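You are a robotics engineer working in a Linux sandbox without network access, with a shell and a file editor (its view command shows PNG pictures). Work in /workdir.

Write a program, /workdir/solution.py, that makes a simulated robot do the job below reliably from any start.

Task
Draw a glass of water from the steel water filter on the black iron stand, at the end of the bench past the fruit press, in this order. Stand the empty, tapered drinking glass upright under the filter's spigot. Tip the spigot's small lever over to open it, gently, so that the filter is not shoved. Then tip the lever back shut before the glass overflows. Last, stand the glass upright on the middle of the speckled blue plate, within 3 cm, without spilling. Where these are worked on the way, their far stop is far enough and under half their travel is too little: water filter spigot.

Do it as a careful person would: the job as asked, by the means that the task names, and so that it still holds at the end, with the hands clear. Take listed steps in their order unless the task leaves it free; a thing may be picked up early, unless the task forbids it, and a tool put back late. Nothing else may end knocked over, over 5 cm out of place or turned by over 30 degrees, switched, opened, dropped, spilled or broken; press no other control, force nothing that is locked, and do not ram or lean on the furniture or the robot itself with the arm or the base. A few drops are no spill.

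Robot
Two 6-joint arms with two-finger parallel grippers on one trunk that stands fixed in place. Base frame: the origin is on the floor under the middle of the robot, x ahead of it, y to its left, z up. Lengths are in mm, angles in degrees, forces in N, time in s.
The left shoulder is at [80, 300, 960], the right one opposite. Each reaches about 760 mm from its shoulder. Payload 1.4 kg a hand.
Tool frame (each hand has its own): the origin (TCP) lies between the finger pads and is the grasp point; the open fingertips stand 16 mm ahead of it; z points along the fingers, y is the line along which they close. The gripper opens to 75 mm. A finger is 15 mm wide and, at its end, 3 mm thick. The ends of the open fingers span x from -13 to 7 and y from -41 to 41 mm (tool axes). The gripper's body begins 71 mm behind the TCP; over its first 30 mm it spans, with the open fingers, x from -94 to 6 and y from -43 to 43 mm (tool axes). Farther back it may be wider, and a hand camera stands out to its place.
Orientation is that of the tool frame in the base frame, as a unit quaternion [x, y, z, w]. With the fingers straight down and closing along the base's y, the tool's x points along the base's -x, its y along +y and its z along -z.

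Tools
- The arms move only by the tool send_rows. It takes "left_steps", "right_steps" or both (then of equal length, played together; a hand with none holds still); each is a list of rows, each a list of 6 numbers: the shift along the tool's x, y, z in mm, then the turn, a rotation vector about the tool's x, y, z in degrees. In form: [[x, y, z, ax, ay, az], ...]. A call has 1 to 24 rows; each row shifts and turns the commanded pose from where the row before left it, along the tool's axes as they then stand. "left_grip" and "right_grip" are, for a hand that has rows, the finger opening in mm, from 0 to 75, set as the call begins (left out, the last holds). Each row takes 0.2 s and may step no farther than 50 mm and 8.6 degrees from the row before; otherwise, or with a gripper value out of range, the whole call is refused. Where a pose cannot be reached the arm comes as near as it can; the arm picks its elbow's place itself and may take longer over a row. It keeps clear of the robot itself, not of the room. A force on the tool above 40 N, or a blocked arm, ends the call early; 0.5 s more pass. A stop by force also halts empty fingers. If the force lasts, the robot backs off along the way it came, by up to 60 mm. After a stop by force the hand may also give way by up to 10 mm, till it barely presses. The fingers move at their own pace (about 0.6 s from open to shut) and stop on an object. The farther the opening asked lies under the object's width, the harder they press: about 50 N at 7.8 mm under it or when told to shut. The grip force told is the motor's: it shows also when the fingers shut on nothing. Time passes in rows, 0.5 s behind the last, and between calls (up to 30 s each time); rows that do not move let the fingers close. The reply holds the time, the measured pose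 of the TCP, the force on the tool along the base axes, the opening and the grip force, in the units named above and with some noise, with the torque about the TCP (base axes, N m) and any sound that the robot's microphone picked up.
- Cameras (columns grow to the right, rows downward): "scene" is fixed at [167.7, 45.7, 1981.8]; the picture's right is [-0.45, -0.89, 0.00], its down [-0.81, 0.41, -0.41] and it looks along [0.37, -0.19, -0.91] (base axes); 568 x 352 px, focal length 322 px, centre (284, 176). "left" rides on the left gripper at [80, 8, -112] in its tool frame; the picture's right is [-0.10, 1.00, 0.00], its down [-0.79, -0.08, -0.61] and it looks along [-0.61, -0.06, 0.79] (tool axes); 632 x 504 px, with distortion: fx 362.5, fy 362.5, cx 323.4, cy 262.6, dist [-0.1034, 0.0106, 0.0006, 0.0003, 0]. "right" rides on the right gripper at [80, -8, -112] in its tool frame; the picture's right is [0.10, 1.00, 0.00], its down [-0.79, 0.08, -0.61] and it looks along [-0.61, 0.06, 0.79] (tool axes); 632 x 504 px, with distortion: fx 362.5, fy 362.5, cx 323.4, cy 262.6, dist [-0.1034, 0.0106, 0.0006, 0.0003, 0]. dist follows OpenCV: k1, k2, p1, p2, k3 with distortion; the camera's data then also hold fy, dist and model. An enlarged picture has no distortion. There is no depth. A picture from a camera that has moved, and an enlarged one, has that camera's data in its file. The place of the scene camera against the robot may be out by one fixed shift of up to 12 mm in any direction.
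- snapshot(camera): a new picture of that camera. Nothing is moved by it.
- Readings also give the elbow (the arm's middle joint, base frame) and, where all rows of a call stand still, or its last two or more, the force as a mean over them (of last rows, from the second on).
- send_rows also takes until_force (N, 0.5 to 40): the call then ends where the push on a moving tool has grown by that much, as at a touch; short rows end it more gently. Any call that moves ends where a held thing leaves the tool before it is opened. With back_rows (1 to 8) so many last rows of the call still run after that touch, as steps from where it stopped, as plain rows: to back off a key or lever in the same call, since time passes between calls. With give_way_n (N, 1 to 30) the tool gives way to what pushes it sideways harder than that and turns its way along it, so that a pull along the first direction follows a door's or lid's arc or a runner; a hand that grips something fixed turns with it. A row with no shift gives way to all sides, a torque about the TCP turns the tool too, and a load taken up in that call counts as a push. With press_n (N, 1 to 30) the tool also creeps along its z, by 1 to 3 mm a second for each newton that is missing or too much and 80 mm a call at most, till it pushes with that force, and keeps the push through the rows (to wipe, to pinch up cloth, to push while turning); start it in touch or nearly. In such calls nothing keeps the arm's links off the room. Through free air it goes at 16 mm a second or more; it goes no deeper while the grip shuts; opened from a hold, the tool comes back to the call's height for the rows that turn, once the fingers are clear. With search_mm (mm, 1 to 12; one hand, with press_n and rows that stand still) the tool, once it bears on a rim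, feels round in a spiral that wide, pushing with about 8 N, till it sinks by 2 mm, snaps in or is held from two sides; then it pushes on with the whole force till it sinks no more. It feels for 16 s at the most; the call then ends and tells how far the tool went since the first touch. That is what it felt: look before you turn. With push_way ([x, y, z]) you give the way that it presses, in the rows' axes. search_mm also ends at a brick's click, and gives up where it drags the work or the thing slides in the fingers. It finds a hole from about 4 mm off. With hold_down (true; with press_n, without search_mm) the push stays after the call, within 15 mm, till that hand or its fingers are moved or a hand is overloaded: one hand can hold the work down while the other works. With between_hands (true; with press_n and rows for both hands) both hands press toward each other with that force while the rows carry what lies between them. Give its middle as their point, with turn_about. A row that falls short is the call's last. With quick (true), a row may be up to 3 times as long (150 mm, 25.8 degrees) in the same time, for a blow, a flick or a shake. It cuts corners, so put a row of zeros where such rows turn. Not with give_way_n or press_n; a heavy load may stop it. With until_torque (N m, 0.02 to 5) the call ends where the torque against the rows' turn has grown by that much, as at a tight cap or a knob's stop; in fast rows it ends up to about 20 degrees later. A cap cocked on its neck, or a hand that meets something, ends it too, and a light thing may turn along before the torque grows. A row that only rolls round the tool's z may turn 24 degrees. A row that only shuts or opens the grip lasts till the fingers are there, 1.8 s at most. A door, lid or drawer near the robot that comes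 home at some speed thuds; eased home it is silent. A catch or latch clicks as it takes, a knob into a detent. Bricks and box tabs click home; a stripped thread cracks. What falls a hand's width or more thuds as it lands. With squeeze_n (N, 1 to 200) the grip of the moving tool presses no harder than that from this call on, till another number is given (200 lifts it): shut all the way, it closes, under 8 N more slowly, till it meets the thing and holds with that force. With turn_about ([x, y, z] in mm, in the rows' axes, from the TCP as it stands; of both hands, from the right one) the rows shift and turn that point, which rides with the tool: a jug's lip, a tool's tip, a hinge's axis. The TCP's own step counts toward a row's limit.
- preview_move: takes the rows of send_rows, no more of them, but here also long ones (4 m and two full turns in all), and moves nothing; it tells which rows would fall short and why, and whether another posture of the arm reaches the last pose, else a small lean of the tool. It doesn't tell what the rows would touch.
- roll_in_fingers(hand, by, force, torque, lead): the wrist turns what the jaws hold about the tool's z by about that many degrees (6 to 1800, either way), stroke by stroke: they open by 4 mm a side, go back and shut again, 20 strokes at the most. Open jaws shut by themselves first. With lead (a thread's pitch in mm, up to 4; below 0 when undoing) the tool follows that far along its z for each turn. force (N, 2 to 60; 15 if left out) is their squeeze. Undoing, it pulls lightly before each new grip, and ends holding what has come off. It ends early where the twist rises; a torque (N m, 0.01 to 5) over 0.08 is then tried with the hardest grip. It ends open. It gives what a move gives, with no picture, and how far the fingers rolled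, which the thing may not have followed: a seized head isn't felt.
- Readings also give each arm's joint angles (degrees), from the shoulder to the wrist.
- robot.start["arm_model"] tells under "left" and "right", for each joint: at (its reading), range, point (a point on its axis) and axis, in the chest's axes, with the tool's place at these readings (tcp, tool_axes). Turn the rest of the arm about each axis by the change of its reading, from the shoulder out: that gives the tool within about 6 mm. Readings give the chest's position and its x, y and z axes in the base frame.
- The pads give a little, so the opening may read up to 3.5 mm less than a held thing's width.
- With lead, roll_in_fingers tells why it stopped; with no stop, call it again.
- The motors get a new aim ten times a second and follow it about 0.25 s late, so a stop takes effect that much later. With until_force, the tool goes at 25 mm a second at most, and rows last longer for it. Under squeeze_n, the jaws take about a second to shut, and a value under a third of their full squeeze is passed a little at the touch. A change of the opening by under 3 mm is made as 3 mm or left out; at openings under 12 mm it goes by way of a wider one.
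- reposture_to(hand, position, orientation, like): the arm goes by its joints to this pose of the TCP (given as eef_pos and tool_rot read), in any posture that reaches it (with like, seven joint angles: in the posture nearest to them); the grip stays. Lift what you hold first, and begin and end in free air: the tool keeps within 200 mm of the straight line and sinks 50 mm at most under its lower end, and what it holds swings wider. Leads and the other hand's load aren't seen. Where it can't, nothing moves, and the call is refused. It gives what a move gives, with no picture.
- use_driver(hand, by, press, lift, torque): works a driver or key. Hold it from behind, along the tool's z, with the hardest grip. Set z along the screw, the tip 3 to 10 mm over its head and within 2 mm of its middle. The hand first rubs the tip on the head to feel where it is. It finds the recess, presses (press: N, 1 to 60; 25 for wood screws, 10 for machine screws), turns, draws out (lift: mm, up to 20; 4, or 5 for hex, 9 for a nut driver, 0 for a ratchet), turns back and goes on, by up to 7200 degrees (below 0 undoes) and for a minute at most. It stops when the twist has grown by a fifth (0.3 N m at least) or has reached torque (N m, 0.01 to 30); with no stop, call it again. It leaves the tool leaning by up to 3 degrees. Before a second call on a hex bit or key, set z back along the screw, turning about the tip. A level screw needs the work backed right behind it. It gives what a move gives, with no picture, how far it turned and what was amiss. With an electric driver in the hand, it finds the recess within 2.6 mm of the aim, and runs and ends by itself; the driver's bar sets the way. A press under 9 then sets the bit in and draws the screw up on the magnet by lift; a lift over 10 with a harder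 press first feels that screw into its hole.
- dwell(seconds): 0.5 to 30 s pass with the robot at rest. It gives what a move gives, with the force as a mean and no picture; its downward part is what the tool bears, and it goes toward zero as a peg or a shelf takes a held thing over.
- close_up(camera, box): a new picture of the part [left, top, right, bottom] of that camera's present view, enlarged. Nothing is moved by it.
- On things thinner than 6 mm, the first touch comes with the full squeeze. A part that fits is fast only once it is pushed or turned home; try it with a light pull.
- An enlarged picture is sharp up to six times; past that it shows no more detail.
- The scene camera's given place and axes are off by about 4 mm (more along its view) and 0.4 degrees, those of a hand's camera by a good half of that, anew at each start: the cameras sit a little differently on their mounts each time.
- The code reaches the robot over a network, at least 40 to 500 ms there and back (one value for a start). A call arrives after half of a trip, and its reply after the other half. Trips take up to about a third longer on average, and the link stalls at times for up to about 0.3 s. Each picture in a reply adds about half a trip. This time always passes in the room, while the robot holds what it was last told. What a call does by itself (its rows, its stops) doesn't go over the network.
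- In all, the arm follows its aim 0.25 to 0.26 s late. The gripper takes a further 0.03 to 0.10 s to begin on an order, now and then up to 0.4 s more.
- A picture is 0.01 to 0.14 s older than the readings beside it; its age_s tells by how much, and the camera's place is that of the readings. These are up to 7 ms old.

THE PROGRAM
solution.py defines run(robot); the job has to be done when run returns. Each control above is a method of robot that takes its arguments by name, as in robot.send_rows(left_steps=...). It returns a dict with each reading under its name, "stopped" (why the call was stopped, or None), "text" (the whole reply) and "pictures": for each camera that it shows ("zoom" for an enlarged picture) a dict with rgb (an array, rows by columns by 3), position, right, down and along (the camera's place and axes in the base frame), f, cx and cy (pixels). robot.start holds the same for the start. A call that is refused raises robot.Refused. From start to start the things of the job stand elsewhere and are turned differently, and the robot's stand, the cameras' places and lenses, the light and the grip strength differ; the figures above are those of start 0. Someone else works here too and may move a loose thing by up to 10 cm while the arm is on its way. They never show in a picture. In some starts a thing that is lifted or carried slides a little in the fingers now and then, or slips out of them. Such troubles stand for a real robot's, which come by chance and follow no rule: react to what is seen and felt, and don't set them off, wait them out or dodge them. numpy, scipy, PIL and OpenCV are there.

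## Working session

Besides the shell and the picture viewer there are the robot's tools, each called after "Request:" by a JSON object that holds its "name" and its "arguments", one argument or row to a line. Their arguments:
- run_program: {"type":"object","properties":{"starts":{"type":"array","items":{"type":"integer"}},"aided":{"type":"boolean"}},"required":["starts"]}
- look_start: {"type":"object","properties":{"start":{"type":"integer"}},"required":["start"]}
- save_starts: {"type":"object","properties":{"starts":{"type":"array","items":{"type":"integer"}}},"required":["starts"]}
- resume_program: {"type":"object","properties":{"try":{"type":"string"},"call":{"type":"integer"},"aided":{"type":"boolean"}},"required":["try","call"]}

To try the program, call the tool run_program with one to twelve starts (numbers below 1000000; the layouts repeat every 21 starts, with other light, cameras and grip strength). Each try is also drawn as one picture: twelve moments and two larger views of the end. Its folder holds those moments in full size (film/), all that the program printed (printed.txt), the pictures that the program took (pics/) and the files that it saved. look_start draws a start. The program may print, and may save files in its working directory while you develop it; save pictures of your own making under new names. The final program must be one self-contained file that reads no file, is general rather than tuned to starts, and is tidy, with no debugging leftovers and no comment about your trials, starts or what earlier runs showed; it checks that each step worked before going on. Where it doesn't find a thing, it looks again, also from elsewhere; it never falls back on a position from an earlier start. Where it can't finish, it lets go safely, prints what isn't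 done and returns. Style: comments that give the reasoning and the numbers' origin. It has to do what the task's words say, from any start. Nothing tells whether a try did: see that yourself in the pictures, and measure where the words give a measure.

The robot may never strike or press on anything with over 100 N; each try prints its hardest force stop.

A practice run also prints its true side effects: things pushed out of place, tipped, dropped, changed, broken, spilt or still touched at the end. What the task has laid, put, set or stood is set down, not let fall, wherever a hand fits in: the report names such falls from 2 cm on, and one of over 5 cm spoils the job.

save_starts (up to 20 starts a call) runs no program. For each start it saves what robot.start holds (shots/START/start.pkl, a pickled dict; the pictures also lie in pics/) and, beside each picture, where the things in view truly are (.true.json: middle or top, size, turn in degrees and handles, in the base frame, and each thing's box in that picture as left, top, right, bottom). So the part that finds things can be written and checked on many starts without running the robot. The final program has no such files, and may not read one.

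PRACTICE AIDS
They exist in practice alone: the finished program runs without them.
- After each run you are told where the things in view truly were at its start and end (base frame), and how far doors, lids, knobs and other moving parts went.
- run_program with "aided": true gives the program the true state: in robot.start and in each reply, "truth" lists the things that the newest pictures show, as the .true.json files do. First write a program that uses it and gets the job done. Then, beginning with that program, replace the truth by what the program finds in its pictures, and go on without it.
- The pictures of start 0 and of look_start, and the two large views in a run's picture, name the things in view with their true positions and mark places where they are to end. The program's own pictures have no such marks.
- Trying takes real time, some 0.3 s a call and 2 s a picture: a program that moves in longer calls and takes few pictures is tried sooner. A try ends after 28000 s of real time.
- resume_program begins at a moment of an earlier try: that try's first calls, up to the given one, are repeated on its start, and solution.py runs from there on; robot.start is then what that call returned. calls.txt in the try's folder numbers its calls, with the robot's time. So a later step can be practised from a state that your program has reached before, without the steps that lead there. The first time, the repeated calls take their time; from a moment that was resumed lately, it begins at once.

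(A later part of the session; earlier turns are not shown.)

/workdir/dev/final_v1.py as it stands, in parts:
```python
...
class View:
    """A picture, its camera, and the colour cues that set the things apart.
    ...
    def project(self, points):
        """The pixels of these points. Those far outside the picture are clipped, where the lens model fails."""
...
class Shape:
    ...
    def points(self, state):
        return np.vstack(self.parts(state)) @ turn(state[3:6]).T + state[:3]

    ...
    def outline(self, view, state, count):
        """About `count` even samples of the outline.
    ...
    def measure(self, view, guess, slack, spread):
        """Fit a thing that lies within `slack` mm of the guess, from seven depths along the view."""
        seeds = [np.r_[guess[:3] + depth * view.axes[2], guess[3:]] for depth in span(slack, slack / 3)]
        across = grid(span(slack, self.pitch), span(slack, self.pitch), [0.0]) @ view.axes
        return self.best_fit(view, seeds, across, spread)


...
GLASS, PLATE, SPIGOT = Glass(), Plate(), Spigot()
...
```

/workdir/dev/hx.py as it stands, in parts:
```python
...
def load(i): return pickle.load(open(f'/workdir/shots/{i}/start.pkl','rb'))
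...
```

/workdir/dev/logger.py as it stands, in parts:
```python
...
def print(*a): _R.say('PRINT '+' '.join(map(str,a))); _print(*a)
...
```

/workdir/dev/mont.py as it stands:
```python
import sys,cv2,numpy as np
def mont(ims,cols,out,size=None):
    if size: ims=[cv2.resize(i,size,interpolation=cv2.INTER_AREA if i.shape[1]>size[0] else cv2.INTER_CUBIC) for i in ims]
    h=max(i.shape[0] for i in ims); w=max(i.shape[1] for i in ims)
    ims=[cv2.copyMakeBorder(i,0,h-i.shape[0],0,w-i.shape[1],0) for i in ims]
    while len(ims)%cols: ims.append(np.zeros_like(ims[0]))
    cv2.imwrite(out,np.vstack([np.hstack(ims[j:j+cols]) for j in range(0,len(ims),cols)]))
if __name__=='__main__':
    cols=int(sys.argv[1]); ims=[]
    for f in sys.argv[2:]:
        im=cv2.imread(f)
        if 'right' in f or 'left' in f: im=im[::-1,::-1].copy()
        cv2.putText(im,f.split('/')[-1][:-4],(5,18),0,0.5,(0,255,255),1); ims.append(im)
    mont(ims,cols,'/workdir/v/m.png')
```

```bash
cd /workdir; cat > dev/u1.py <<'E'
import sys,json,glob,numpy as np,cv2,importlib.util
sp=importlib.util.spec_from_file_location('s','/workdir/dev/final_v1.py'); s=importlib.util.module_from_spec(sp); sp.loader.exec_module(s)
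np.set_printoptions(precision=1,suppress=True,linewidth=200)
def pic(p):
    d=json.load(open(p+'.json')); d['rgb']=cv2.imread(p+'.png')[...,::-1].copy(); return d
for run in ('030_start220','031_start220'):
    fs=sorted(glob.glob(f'runs/{run}/pics/*_zoom.png'))
    st=np.array([701,-453,1084,0.2,-0.1,-0.4,-26.3])
    for f,slack in zip(fs[2:4],(60,12)):
        v=s.View(pic(f[:-4]))
        g=np.r_[st[:3],0,0,st[5:]]
        st,q=s.SPIGOT.measure(v,g,slack,np.r_[slack,slack,slack,3,3,s.SPIGOT.play])
        print(f,st,q,v.focal, np.linalg.norm(st[:3]-v.origin))
E
python3 dev/u1.py
for d in runs/02[0-9]_*; do [ -f $d/fits.txt ] && echo "$d $(grep -m2 'right Spigot' $d/fits.txt | sed 's/.*\] \[/[/' | tr '\n' ' ') | $(grep -m1 'set_down>let_go>grip' $d/fits.txt | sed 's/.* g /g /')"; done | cut -c1-210
```

```text
runs/030_start220/pics/009_zoom.png [ 712.7 -449.8 1102.4   -0.5    0.8    2.3  -19.5] 0.92 [615.2 615.2] 260.1503676783299
runs/030_start220/pics/010_zoom.png [ 708.7 -448.8 1102.3   -0.6    0.8    2.   -21.7] 0.9274193548387096 [1409.2 1409.2] 256.1131548199868
runs/031_start220/pics/009_zoom.png [ 714.3 -449.6 1102.7   -0.     1.     2.7  -16.7] 0.92 [624.1 624.1] 263.3719121594214
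runs/031_start220/pics/010_zoom.png [ 709.8 -448.6 1102.5   -0.4    0.9    2.3  -20.4] 0.936 [1437.9 1437.9] 258.59220458723064
runs/020_start17 [ -0.9   2.3   2.2 -19.6] q 0.93 err [ 15   2 -12] [ -0.4   0.    1.7 -23.1] q 0.95 err [17  5  0]  | g 596 -444 910 0 
runs/020_start2 [  4.7  -4.2  -2.9 -19.2] q 0.96 err [  5 -12  20] [ -0.3  -0.2  -3.  -21.6] q 0.96 err [ -8 -19   4]  | g 694 -457 910 0 
runs/021_start0 [  3.9  -0.1  -1.5 -19.3] q 0.94 err [12 -5 -2] [ -0.   -0.   -1.7 -20.3] q 0.95 err [ 10 -13   2]  | g 693 -454 910 0 
runs/021_start2 [  4.6  -4.2  -3.  -19.4] q 0.96 err [  5 -12  20] [ -0.2  -0.2  -2.9 -20.7] q 0.95 err [ -7 -19   4]  | g 540 -151 910 0 
runs/021_start4 [ -0.5  -2.4   1.1 -20.3] q 0.93 err [ 8 -5 15] [ -0.1   0.1   0.8 -22.6] q 0.96 err [-2 -3  2]  | g 691 -452 910 0 
runs/022_start10 [ -0.5   0.7   2.2 -20.7] q 0.92 err [13 -1 -2] [ -0.    0.    1.8 -22.2] q 0.94 err [11  1  1]  | g 696 -448 910 0 
runs/022_start11 [  1.5  -4.9  -1.3 -19.9] q 0.94 err [  2 -10  29] [ -0.2  -0.   -1.4 -21.7] q 0.94 err [-12 -12   5]  | g 690 -456 910 0 
runs/022_start4 [ -0.4  -2.3   1.2 -19.8] q 0.93 err [ 8 -5 15] [ -0.2  -0.1   0.8 -22.6] q 0.95 err [-2 -3  2]  | g 693 -452 910 0 
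runs/022_start8 [ -2.9  -0.3   0.7 -19.4] q 0.95 err [12  0  7] [ -0.1  -0.1   0.5 -21.1] q 0.96 err [7 6 2]  | g 696 -451 910 0 
runs/023_start10 [ -0.4   0.8   2.3 -19.2] q 0.92 err [14 -1 -2] [  0.1   0.5   2.  -20.5] q 0.94 err [13  0  1]  | g 699 -450 910 0 
runs/023_start12 [ -1.2   3.9   1.8 -20.4] q 0.94 err [ 14   0 -19] [ -0.1  -0.    1.6 -21.6] q 0.95 err [22  3  0]  | g 695 -448 910 0 
runs/023_start4 [ -0.5  -2.4   1.2 -19.8] q 0.94 err [ 8 -5 15] [ -0.3  -0.    0.7 -23.2] q 0.96 err [-2 -3  2]  | g 693 -454 910 0 
runs/023_start9 [  0.2   1.3  -0.1 -20.5] q 0.94 err [ 12  -3 -10] [ -0.    0.1  -0.2 -21.8] q 0.95 err [14 -3 -3]  | g 696 -455 910 0 
runs/024_start43 [ -0.9  -1.5   1.4 -20.5] q 0.94 err [ 6 -3 13] [ -0.1  -0.1   1.1 -22. ] q 0.95 err [ 0 -1  4]  | g 695 -449 910 0 
runs/024_start45 [ -0.7   2.7   2.2 -21.4] q 0.94 err [ 13   4 -14] [ -0.3  -0.    1.9 -23.5] q 0.96 err [18  6  0]  | g 695 -498 910 0 
runs/024_start47 [ -0.4  -3.3   2.1 -16.1] q 0.89 err [ 5 -1 36] [ -0.8  -1.9   1.6 -21.8] q 0.93 err [-7  1 17]  | g 695 -450 910 0 
runs/024_start48 [ -0.8   0.5   2.5 -20.5] q 0.94 err [12 -1 -1] [ -0.1   0.    2.3 -22.1] q 0.96 err [11  2  1]  | g 693 -445 910 0 
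runs/024_start49 [ -2.5   0.1   2.7 -21.2] q 0.93 err [10 -1  4] [ -0.3  -0.1   2.3 -23.4] q 0.95 err [7 6 2]  | g 692 -449 910 0 
runs/024_start55 [  0.7  -1.    0.9 -20.7] q 0.89 err [12 -4  4] [  0.1  -0.    0.9 -21.9] q 0.96 err [ 7 -5  0]  | g 694 -452 910 0 
runs/025_start14 [ -0.5  -0.3  -0.3 -20.5] q 0.94 err [ 8 -3  4] [ -0.1  -0.2  -0.4 -21.2] q 0.95 err [ 5 -1  2]  | g 696 -455 910 0 
runs/025_start15 [  0.6  -2.9   0.2 -19.8] q 0.94 err [ 6 -6 21] [ -0.1  -0.1   0.1 -21. ] q 0.95 err [-3 -6  5]  | g 693 -451 910 0 
runs/025_start16 [  0.3   1.3   0.3 -19.1] q 0.94 err [13 -3 -5] [ -0.1   0.    0.1 -21.3] q 0.96 err [13 -3  2]  | g 694 -454 910 0 
runs/025_start18 [  1.8  -0.4   1.8 -18.5] q 0.94 err [14 -4  4] [ -0.2  -0.1   1.4 -20.6] q 0.94 err [ 9 -7  4]  | g 697 -451 910 0 
runs/025_start19 [ -1.3   0.7   1.1 -19.8] q 0.94 err [12 -3 -2] [ -0.1   0.    0.9 -21.7] q 0.96 err [11  1  0]  | g 696 -455 910 0 
runs/025_start3 [ -0.9   2.6   2.  -21.1] q 0.93 err [ 12   2 -11] [ -0.3   0.1   1.6 -23.7] q 0.97 err [17  5  2]  | g 693 -498 910 0 
runs/026_start1013 [ -1.2  -5.5   1.9 -17.3] q 0.90 err [ 5 -1 37] [  0.    0.3   1.6 -20.6] q 0.92 err [-11   2   7]  | g 695 -453 910 0 
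runs/026_start106 [ -1.2  -1.8   1.4 -21.2] q 0.94 err [ 5 -4 14] [  0.   -0.1   1.2 -21.8] q 0.96 err [-2 -1  3]  | g 694 -453 910 0 
runs/026_start118 [  0.7  -0.9   1.  -21. ] q 0.94 err [ 9 -5  6] [ -0.1   0.    0.7 -22.8] q 0.96 err [ 4 -6  2]  | g 694 -454 910 0 
runs/026_start20 [  5.   -1.4  -0.3 -20.6] q 0.94 err [11 -4  2] [ -0.1   0.1  -0.6 -21.9] q 0.96 err [  6 -14   1]  | g 690 -453 910 0 
runs/026_start38 [ -1.2   2.5   2.3 -20.4] q 0.94 err [ 13   3 -12] [ -0.4   0.    1.9 -23.4] q 0.94 err [17  6  0]  | g 592 -442 910 0 
runs/026_start5006 [ -3.1  -0.5   0.9 -21. ] q 0.94 err [9 0 8] [  0.1   0.1   0.8 -21.5] q 0.95 err [5 7 2]  | g 695 -449 910 0 
runs/026_start63 [  4.4  -0.2  -1.1 -19.4] q 0.94 err [12 -4 -4] [ -0.    0.1  -1.2 -20.8] q 0.95 err [ 10 -13   1]  | g 697 -454 910 0 
runs/026_start65 [  4.4  -4.5  -3.1 -19. ] q 0.96 err [  6 -11  20] [ -0.1  -0.1  -3.  -21.1] q 0.95 err [ -8 -18   2]  | g 693 -461 910 0 
runs/027_start100 [  0.6   0.8   0.6 -16.7] q 0.90 err [14 -2 -5] [  0.1   0.7   0.5 -17.8] q 0.93 err [14 -4  0]  | g 699 -455 910 0 
runs/027_start84 [  3.9  -0.1  -1.4 -19.8] q 0.94 err [13 -4 -2] [ -0.   -0.   -1.6 -20.7] q 0.94 err [ 10 -12   2]  | g 696 -457 910 0 
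runs/027_start85 [ -1.   -1.8   1.  -22.4] q 0.90 err [14  0 15] [  0.    0.1   1.6 -20.3] q 0.94 err [3 2 2]  | g 694 -449 910 0 
runs/027_start89 [ -0.2  -4.7   1.5 -19.7] q 0.90 err [ 0 -2 37] [ -0.4  -0.6   1.  -23. ] q 0.96 err [-13   0  12]  | g 693 -452 910 0 
runs/027_start92 [ -2.9  -0.4   1.2 -19.4] q 0.94 err [11  1  8] [ -0.1   0.    1.  -21.5] q 0.94 err [6 7 3]  | g 695 -452 910 0 
runs/027_start98 [ -0.7  -0.5  -0.5 -20.5] q 0.94 err [10 -5  3] [ -0.1  -0.   -0.6 -21.6] q 0.95 err [ 6 -3 -1]  | g 695 -456 910 0 
runs/028_start105 [  4.2  -0.2  -1.2 -20.7] q 0.94 err [12 -4 -3] [  0.1  -0.   -1.3 -21.3] q 0.95 err [ 10 -13   1]  | g 694 -457 910 0 
runs/028_start110 [ -1.3  -5.9   2.4 -17.2] q 0.89 err [ 6 -1 37] [ -0.1  -0.3   2.  -19.1] q 0.89 err [-11   2   5]  | g 694 -451 910 0 
runs/028_start113 [ -3.   -0.5   1.1 -19.6] q 0.93 err [10  0  8] [ -0.    0.    0.8 -20.9] q 0.94 err [6 7 2]  | g 696 -452 910 0 
runs/028_start127 [ -1.   -2.    1.2 -20.2] q 0.94 err [ 7 -4 15] [ -0.   -0.    1.  -21.6] q 0.96 err [-1 -1  3]  | g 695 -453 910 0 
```

```bash
cd /workdir; cat > dev/u2.py <<'E'
import sys,json,glob,numpy as np,cv2,importlib.util
np.set_printoptions(precision=1,suppress=True,linewidth=200)
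M=np.array([[0.10,1.0,0],[-0.79,0.08,-0.61],[-0.61,0.06,0.79]])
u,_,vt=np.linalg.svd(M); M=u@vt
for run,n in (('030_start220',27),('031_start220',11)):
    print(run)
    for f in sorted(glob.glob(f'runs/{run}/pics/*_right.json'))[2:2+n]:
        d=json.load(open(f)); A=np.array([d['right'],d['down'],d['along']])
        R=A.T@M
        p=np.array(d['position'])-R@[80,-8,-112]
        print(f[-14:],np.array(d['position']),'tcp',p,'yaw %.1f pitch %.1f roll %.1f'%(np.degrees(np.arctan2(R[1,2],R[0,2])),-np.degrees(np.arcsin(R[2,2])),np.degrees(np.arcsin(R[2,1]))))
E
python3 dev/u2.py
```

```text
030_start220
027_right.json [ 351.3 -228.5  962.8] tcp [ 480.4 -183.6  981. ] yaw 15.6 pitch 27.9 roll -0.3
031_right.json [ 351.2 -226.1  978.9] tcp [ 480.9 -182.2  995. ] yaw 15.3 pitch 28.8 roll -0.1
033_right.json [ 367.7 -270.4  979.8] tcp [ 501.8 -242.2  994.9] yaw 8.6 pitch 29.2 roll 0.1
036_right.json [ 388.9 -312.7  982.5] tcp [ 525.  -301.3 1001.5] yaw 1.3 pitch 27.6 roll -0.2
038_right.json [ 409.4 -352.5  975.9] tcp [ 546.  -358.8  993.3] yaw -5.9 pitch 28.3 roll 0.1
041_right.json [ 434.8 -399.1  980.1] tcp [ 569.6 -421.6  998.3] yaw -12.9 pitch 27.9 roll -0.1
043_right.json [ 435.1 -399.   978.3] tcp [ 570.  -421.1  995.9] yaw -12.8 pitch 28.2 roll -0.1
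046_right.json [ 502.  -413.4  979.9] tcp [ 636.8 -435.5  998.8] yaw -12.8 pitch 27.6 roll -0.3
053_right.json [ 568.3 -428.2  982.3] tcp [ 703.  -450.6 1001.2] yaw -12.8 pitch 27.7 roll 0.0
060_right.json [ 572.9 -427.6  976.2] tcp [ 706.8 -450.1 1000. ] yaw -13.0 pitch 25.6 roll -0.1
068_right.json [ 570.1 -427.   977.9] tcp [ 704.4 -449.4  999.8] yaw -12.8 pitch 26.4 roll -0.0
075_right.json [ 570.1 -428.7  977.3] tcp [ 704.3 -451.2  999.3] yaw -13.0 pitch 26.3 roll -0.2
082_right.json [ 570.7 -428.2  976.7] tcp [ 704.8 -451.1  999.2] yaw -13.1 pitch 26.1 roll -0.1
089_right.json [ 569.7 -426.5  977.2] tcp [ 704.  -449.4  998.4] yaw -13.1 pitch 26.7 roll -0.1
097_right.json [ 568.6 -426.6  978.7] tcp [ 703.  -449.6  998.8] yaw -13.1 pitch 27.1 roll -0.1
104_right.json [ 570.8 -427.1  976.2] tcp [ 704.9 -450.1  998.6] yaw -13.2 pitch 26.2 roll -0.1
111_right.json [ 569.  -426.2  978.3] tcp [ 703.4 -449.3  998.7] yaw -13.2 pitch 27.0 roll -0.1
118_right.json [ 569.3 -427.5  977.6] tcp [ 703.6 -450.7  998.7] yaw -13.2 pitch 26.7 roll -0.0
125_right.json [ 569.9 -426.5  977.2] tcp [ 704.2 -449.2  998.3] yaw -13.0 pitch 26.7 roll -0.0
132_right.json [ 569.5 -427.4  977.9] tcp [ 703.8 -450.3  998.7] yaw -12.9 pitch 26.9 roll 0.2
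139_right.json [ 569.6 -428.   977.2] tcp [ 703.8 -451.1  998.6] yaw -13.0 pitch 26.6 roll 0.2
146_right.json [ 569.5 -426.2  977.7] tcp [ 703.8 -449.2  998.5] yaw -13.0 pitch 26.8 roll 0.1
153_right.json [ 569.7 -428.5  976.5] tcp [ 703.9 -451.8  998. ] yaw -13.1 pitch 26.6 roll 0.2
159_right.json [ 571.3 -427.5  975.9] tcp [ 705.2 -451.5  998.3] yaw -13.5 pitch 26.2 roll 0.0
166_right.json [ 569.6 -427.1  977.6] tcp [ 703.9 -450.7  998.1] yaw -13.2 pitch 27.0 roll 0.2
169_right.json [ 569.6 -427.1  977.5] tcp [ 703.9 -450.7  998. ] yaw -13.2 pitch 27.0 roll 0.2
183_right.json [ 403.  -390.8 1051.4] tcp [ 539.  -413.1 1047.8] yaw -13.1 pitch 37.0 roll -0.6
031_start220
025_right.json [ 345.2 -232.9  950.7] tcp [ 473.1 -187.6  975.3] yaw 15.4 pitch 25.1 roll -1.2
028_right.json [ 348.2 -234.3  966.5] tcp [ 476.1 -189.1  991.1] yaw 15.2 pitch 25.2 roll -1.3
031_right.json [ 362.2 -276.2  966.4] tcp [ 494.7 -247.1  990.7] yaw 8.3 pitch 25.3 roll -1.1
033_right.json [ 383.  -317.3  966.1] tcp [ 518.  -304.7  990.9] yaw 1.4 pitch 25.1 roll -0.9
036_right.json [ 404.2 -357.2  965.8] tcp [ 539.7 -362.3  990.5] yaw -6.1 pitch 25.1 roll -0.9
039_right.json [ 429.4 -396.   967.4] tcp [ 563.3 -417.2  992.5] yaw -12.9 pitch 25.0 roll -0.8
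042_right.json [ 428.8 -396.2  966.1] tcp [ 563.1 -416.8  989.7] yaw -12.8 pitch 25.6 roll -1.0
044_right.json [ 494.  -412.3  965.4] tcp [ 627.8 -433.8  990.8] yaw -12.9 pitch 24.9 roll -0.7
047_right.json [ 559.2 -426.3  967.6] tcp [ 693.2 -447.1  992.4] yaw -12.8 pitch 25.1 roll -0.9
049_right.json [ 558.2 -429.3  956.3] tcp [ 692.4 -449.8  980.1] yaw -12.8 pitch 25.5 roll -1.1
112_right.json [ 560.7 -429.3  950.2] tcp [ 694.8 -448.   976.3] yaw -12.0 pitch 24.5 roll -1.0
```

```bash
cd /workdir; ls runs/030_start220/film; ls runs/031_start220/pics | grep right.png | head -14; python3 dev/mont.py 2 runs/030_start220/pics/027_right.png runs/030_start220/pics/053_right.png $(ls runs/031_start220/pics/*_right.png | sed -n '3p;11p')
```

```text
00_0s.png
01_8s.png
02_30s.png
03_52s.png
04_74s.png
05_97s.png
06_129s.png
07_161s.png
08_200s.png
09_239s.png
10_297s.png
11_352s.png
000_right.png
013_right.png
025_right.png
028_right.png
031_right.png
033_right.png
036_right.png
039_right.png
042_right.png
044_right.png
047_right.png
049_right.png
112_right.png
115_right.png
```

View /workdir/v/m.png

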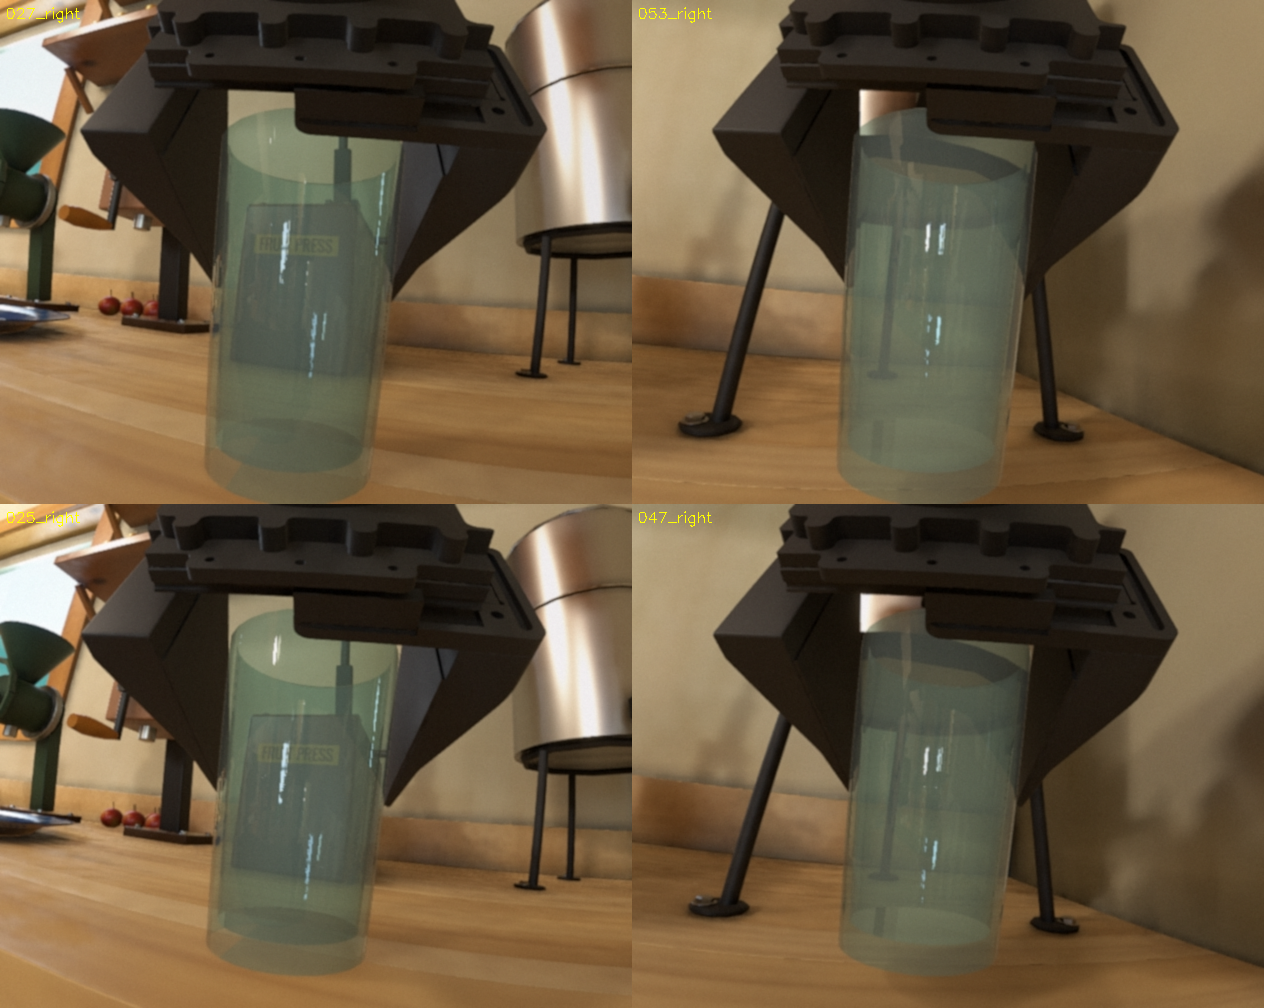

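```bash
cd /workdir; cat > dev/u3.py <<'E'
import sys,json,glob,numpy as np,cv2,importlib.util
sp=importlib.util.spec_from_file_location('s','/workdir/dev/final_v1.py'); s=importlib.util.module_from_spec(sp); sp.loader.exec_module(s)
np.set_printoptions(precision=1,suppress=True,linewidth=200)
def pic(p):
    d=json.load(open(p+'.json')); d['rgb']=cv2.imread(p+'.png')[...,::-1].copy(); return d
M=np.array([[0.10,1.0,0],[-0.79,0.08,-0.61],[-0.61,0.06,0.79]])
u,_,vt=np.linalg.svd(M); M=u@vt
outs=[]
for run in ('030_start220','031_start220'):
    fs=sorted(glob.glob(f'runs/{run}/pics/*_zoom.png'))
    st=np.array([477,-187,909,0,0,0.])
    for f in fs[4:8]:
        d=pic(f[:-4]); v=s.View(d)
        R=v.axes.T@M; p=v.origin-R@[80,-8,-112]
        g=np.r_[st[:3],0,0,0]
        st,q=s.GLASS.measure(v,g,15,np.r_[15,15,15,3,3,0])
        print(f,st,'%.2f'%q,'tcp',p,'yaw %.1f pitch %.1f roll %.1f'%(np.degrees(np.arctan2(R[1,2],R[0,2])),-np.degrees(np.arcsin(R[2,2])),np.degrees(np.arcsin(R[2,1]))))
        im=d['rgb'][...,::-1].copy()
        w,n=s.GLASS.outline(v,st,160)
        for x in v.project(w@s.GLASS.points(st)): cv2.circle(im,(int(x[0]),int(x[1])),1,(0,0,255),-1)
        o=f'/workdir/v/{run[:3]}_{f[-12:]}'; cv2.imwrite(o,im); outs.append(o)
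import os; os.system('python3 dev/mont.py 4 '+' '.join(outs))
E
python3 dev/u3.py
```

```text
runs/030_start220/pics/014_zoom.png [ 472.8 -180.2  903.4    0.1    1.1    0. ] 0.85 tcp [ 368.  -213.3 1061.4] yaw 15.1 pitch 53.6 roll -0.9
runs/030_start220/pics/016_zoom.png [ 478.9 -183.1  904.6   -1.2   -0.     0. ] 0.83 tcp [ 411.1 -200.4  972.6] yaw 16.1 pitch 25.8 roll 0.9
runs/030_start220/pics/021_zoom.png [ 486.9 -178.1  910.4   -1.1    2.     0. ] 0.80 tcp [ 442.9 -193.8  971.7] yaw 15.4 pitch 25.6 roll -1.0
runs/030_start220/pics/025_zoom.png [ 478.4 -184.9  905.    -1.     0.1    0. ] 0.86 tcp [ 480.1 -183.9  981.5] yaw 15.8 pitch 27.9 roll -0.3
runs/031_start220/pics/014_zoom.png [ 473.1 -180.7  903.4    0.1    1.1    0. ] 0.81 tcp [ 371.9 -210.7 1062.1] yaw 14.9 pitch 52.3 roll -1.2
runs/031_start220/pics/016_zoom.png [ 479.2 -184.2  904.5   -1.1   -0.     0. ] 0.84 tcp [ 411.4 -202.   972.2] yaw 16.3 pitch 26.2 roll 1.0
runs/031_start220/pics/020_zoom.png [ 479.4 -185.4  905.1   -1.2   -0.     0. ] 0.82 tcp [ 443.9 -195.6  975.2] yaw 15.5 pitch 24.9 roll -0.9
runs/031_start220/pics/022_zoom.png [ 479.6 -185.4  905.5   -1.1   -0.1    0. ] 0.84 tcp [ 472.1 -187.2  974. ] yaw 15.5 pitch 25.3 roll -1.1
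```

View /workdir/v/m.png

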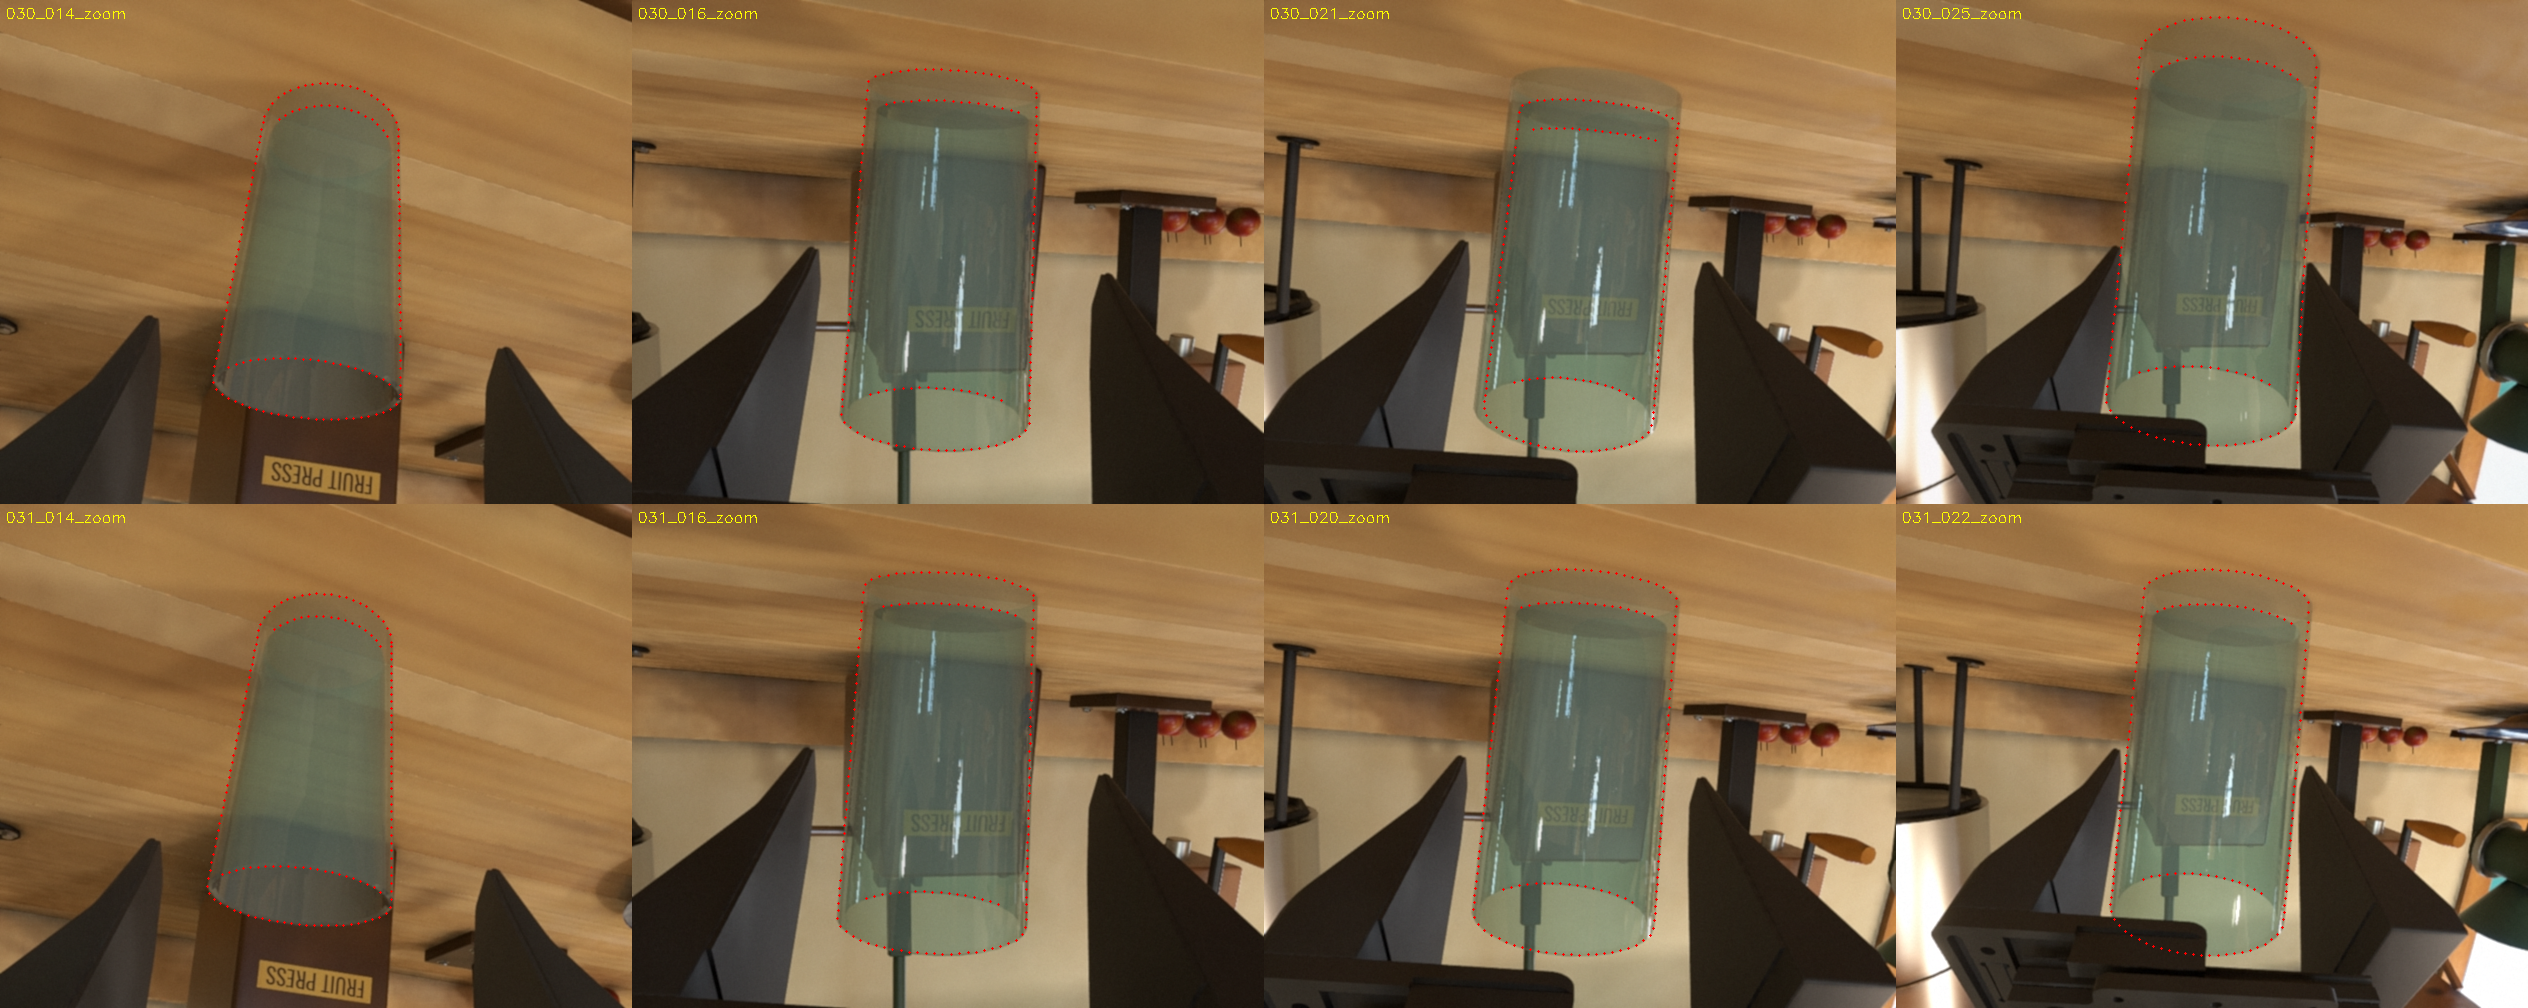

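```bash
cd /workdir; cat dev/fits.py; ls runs/*/stream.pkl | wc -l; ls runs/*/stream.pkl | tr '\n' ' '; cat dev/faults.py | head -60
```

```text
from hx import *
run=sys.argv[1]; cols=int(sys.argv[2]); sel=[int(a) for a in sys.argv[3:]]
S=stream(run); ims=[]
for i in sel or S['view']:
    v=view(S,i)
    im=np.clip(v.rgb[:,:,::-1]*1.2,0,255).astype('uint8'); im[v.clear<0.5,2]=np.minimum(im[v.clear<0.5,2],225)+30; tx=str(v.i)
    for j,n,st,q,*_ in S['fit']:
        if j==i and st is not None: drawn(v,globals()[n](),st,im); tx+=f' {n} {q:.2f}'
    if v.cam!='scene': im=im[::-1,::-1].copy()
    cv2.putText(im,tx,(5,22),0,0.7,(0,255,255),2); ims.append(cv2.resize(im,(474,378),interpolation=cv2.INTER_AREA))
mont(ims,cols,'/workdir/v/m.png')
44
runs/020_start17/stream.pkl runs/020_start2/stream.pkl runs/021_start0/stream.pkl runs/021_start2/stream.pkl runs/021_start4/stream.pkl runs/022_start10/stream.pkl runs/022_start11/stream.pkl runs/022_start4/stream.pkl runs/022_start8/stream.pkl runs/023_start10/stream.pkl runs/023_start12/stream.pkl runs/023_start4/stream.pkl runs/023_start9/stream.pkl runs/024_start43/stream.pkl runs/024_start45/stream.pkl runs/024_start47/stream.pkl runs/024_start48/stream.pkl runs/024_start49/stream.pkl runs/024_start55/stream.pkl runs/025_start14/stream.pkl runs/025_start15/stream.pkl runs/025_start16/stream.pkl runs/025_start18/stream.pkl runs/025_start19/stream.pkl runs/025_start3/stream.pkl runs/026_start1013/stream.pkl runs/026_start106/stream.pkl runs/026_start118/stream.pkl runs/026_start20/stream.pkl runs/026_start38/stream.pkl runs/026_start5006/stream.pkl runs/026_start63/stream.pkl runs/026_start65/stream.pkl runs/027_start100/stream.pkl runs/027_start84/stream.pkl runs/027_start85/stream.pkl runs/027_start89/stream.pkl runs/027_start92/stream.pkl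 runs/027_start98/stream.pkl runs/028_start105/stream.pkl runs/028_start110/stream.pkl runs/028_start113/stream.pkl runs/028_start127/stream.pkl runs/031_start220/stream.pkl _run2=run
def run(robot):
    x=round(true(robot.start,'drinking glass')['centre'][0]); F={553:'open',536:'halfopen',559:'noshut',470:'run'}.get(x); once=[1]
    _print('FAULT',F)
    if F=='open':
        p=Job.pinch
        def pinch(self,pitch):
            if pitch>0 and once and once.pop(): raise Trouble('injected')
            p(self,pitch)
        Job.pinch=pinch
    if F=='halfopen':
        t=Job.tip
        def tip(self,a,b):
            if once and once.pop():
                self.hand.trace(lambda t: self.at_lever(a+15*t),3,free=False); self.hand.forget_lead(); raise Stopped('injected')
            return t(self,a,b)
        Job.tip=tip
    if F=='noshut':
        t=Job.tip; Job.PORTION=60.0; Job.GLASSFUL=40.0
        def tip(self,a,b):
            if a>b and once and once.pop(): b=a-12
            return t(self,a,b)
        Job.tip=tip
    if F=='run':
        r=Job.let_run
        def let_run(self,g):
            if once and once.pop(): raise Trouble('injected')
            r(self,g)
        Job.let_run=let_run
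    _run2(robot)
```

```bash
cd /workdir; cat dev/hx.py; cat dev/t_held.py | head -30
```

```text
import glob,pickle,json,sys
exec(''.join(open(f).read() for f in sorted(glob.glob('/workdir/src/[1-6]*.py'))))
from mont import mont
np.set_printoptions(precision=1,suppress=True,linewidth=200)
def load(i): return pickle.load(open(f'/workdir/shots/{i}/start.pkl','rb'))
def truth(i): return {t['name']:t for t in json.load(open(f'/workdir/shots/{i}/pics/000_scene.true.json'))['things']}
class Fake:
    def __init__(s,start): s.start=start
def true(l,name):
    t=[t for t in l.get('truth',[]) if t['name']==name]
    return t[0] if t else None
def stream(run):
    out={'call':{},'view':{},'fit':[],'lead':[]}
    with open(f'/workdir/runs/{run}/stream.pkl','rb') as f:
        while True:
            try: a=pickle.load(f)
            except Exception: break
            if a[0]=='start': out['start']=a[1]
            elif a[0]=='call': out['call'][a[1]]=a[2]
            elif a[0]=='view': out['view'][a[1]]=a[2:]
            elif a[0]=='fit': out['fit'].append(a[1:])
            else: out['lead'].append(a[1])
    return out
def view(S,i,clear=None):
    n,d=S['view'][i]; v=View.__new__(View); v.__dict__.update(d); v.rgb=cv2.imdecode(d['rgb'],1).astype('float32'); h,w=v.rgb.shape[:2]
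    v.clear=np.unpackbits(d['clear'] if clear is None else clear)[:h*w].reshape(h,w).astype('float32'); v.cues={}; v.i=i; v.cam=n; return v
def drawn(v,g,st,im=None,col=(0,255,0),n=100):
    im=v.rgb[:,:,::-1].astype('uint8').copy() if im is None else im
    w,n=g.outline(v,st,n)
    for u,d in zip(v.project(w@g.points(st)),n):
        cv2.line(im,tuple(np.round(u).astype(int).tolist()),tuple(np.round(u+5*d).astype(int).tolist()),col,1)
    return im
from hx import *
import time as T
run=sys.argv[1]; lo,hi=int(sys.argv[2]),int(sys.argv[3])
S=stream(run)
leads={l['i']:l for l in S['lead'] if l['name']=='right'}
print(true(S['call'][lo],'drinking glass'))
ref=None; ims=[]
for j,n,st,q,guess,slack,spread,clear in S['fit']:
    if n=='Glass' and slack==0 and lo<=j<=hi:
        v=view(S,j,clear); l=leads[max(k for k in leads if k<j)]; P,A=l['place'],l['axes']
        if ref is None: ref=A.T@(st[:3]-P),A.T@turn(st[3:6])
        R=A@ref[1]; base=np.r_[P+A@ref[0],turn_vector(R)]; base[5]=0
        up=R@UP; base[3:]=np.degrees(np.cross(UP,up))
        axle=A[:,1]; out=np.cross(axle,up)
        t0=T.time()
        starts=[np.r_[P+turn(s*axle)@(base[:3]-P)+d*out,base[3:]+s*axle] for s in span(20,10) for d in (-10,0,10)]
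        sh=grid(span(4,2),np.arange(-46,25,2))@np.array([axle,up])
        s2,q2=GLASS.best_fit(v,starts,sh,[3,3,4,3,3,0])
        def rel(s):
            a=turn(s[3:6])@UP; h=(P-s[:3])@a; c=s[:3]+h*a-P
            return f"h {h:.1f} out {c@out:.1f} side {c@axle:.1f} swing {np.degrees(np.cross(up,a))@axle:.1f} roll {np.degrees(np.cross(up,a))@out:.1f}"
        t=true(S['call'][j],'drinking glass')
        print(j,f"w {l['opening']} | old q {q:.2f} {rel(st)} | new q {q2:.2f} {rel(s2)} lean {s2[3:5]} true {t['tilt']}  {T.time()-t0:.1f}s")
        im=drawn(v,GLASS,s2); im=im[::-1,::-1].copy(); cv2.putText(im,str(j),(5,22),0,0.7,(0,255,255),2); ims.append(im[:,120:520])
mont(ims[-8:],4,'/workdir/v/m.png')
```

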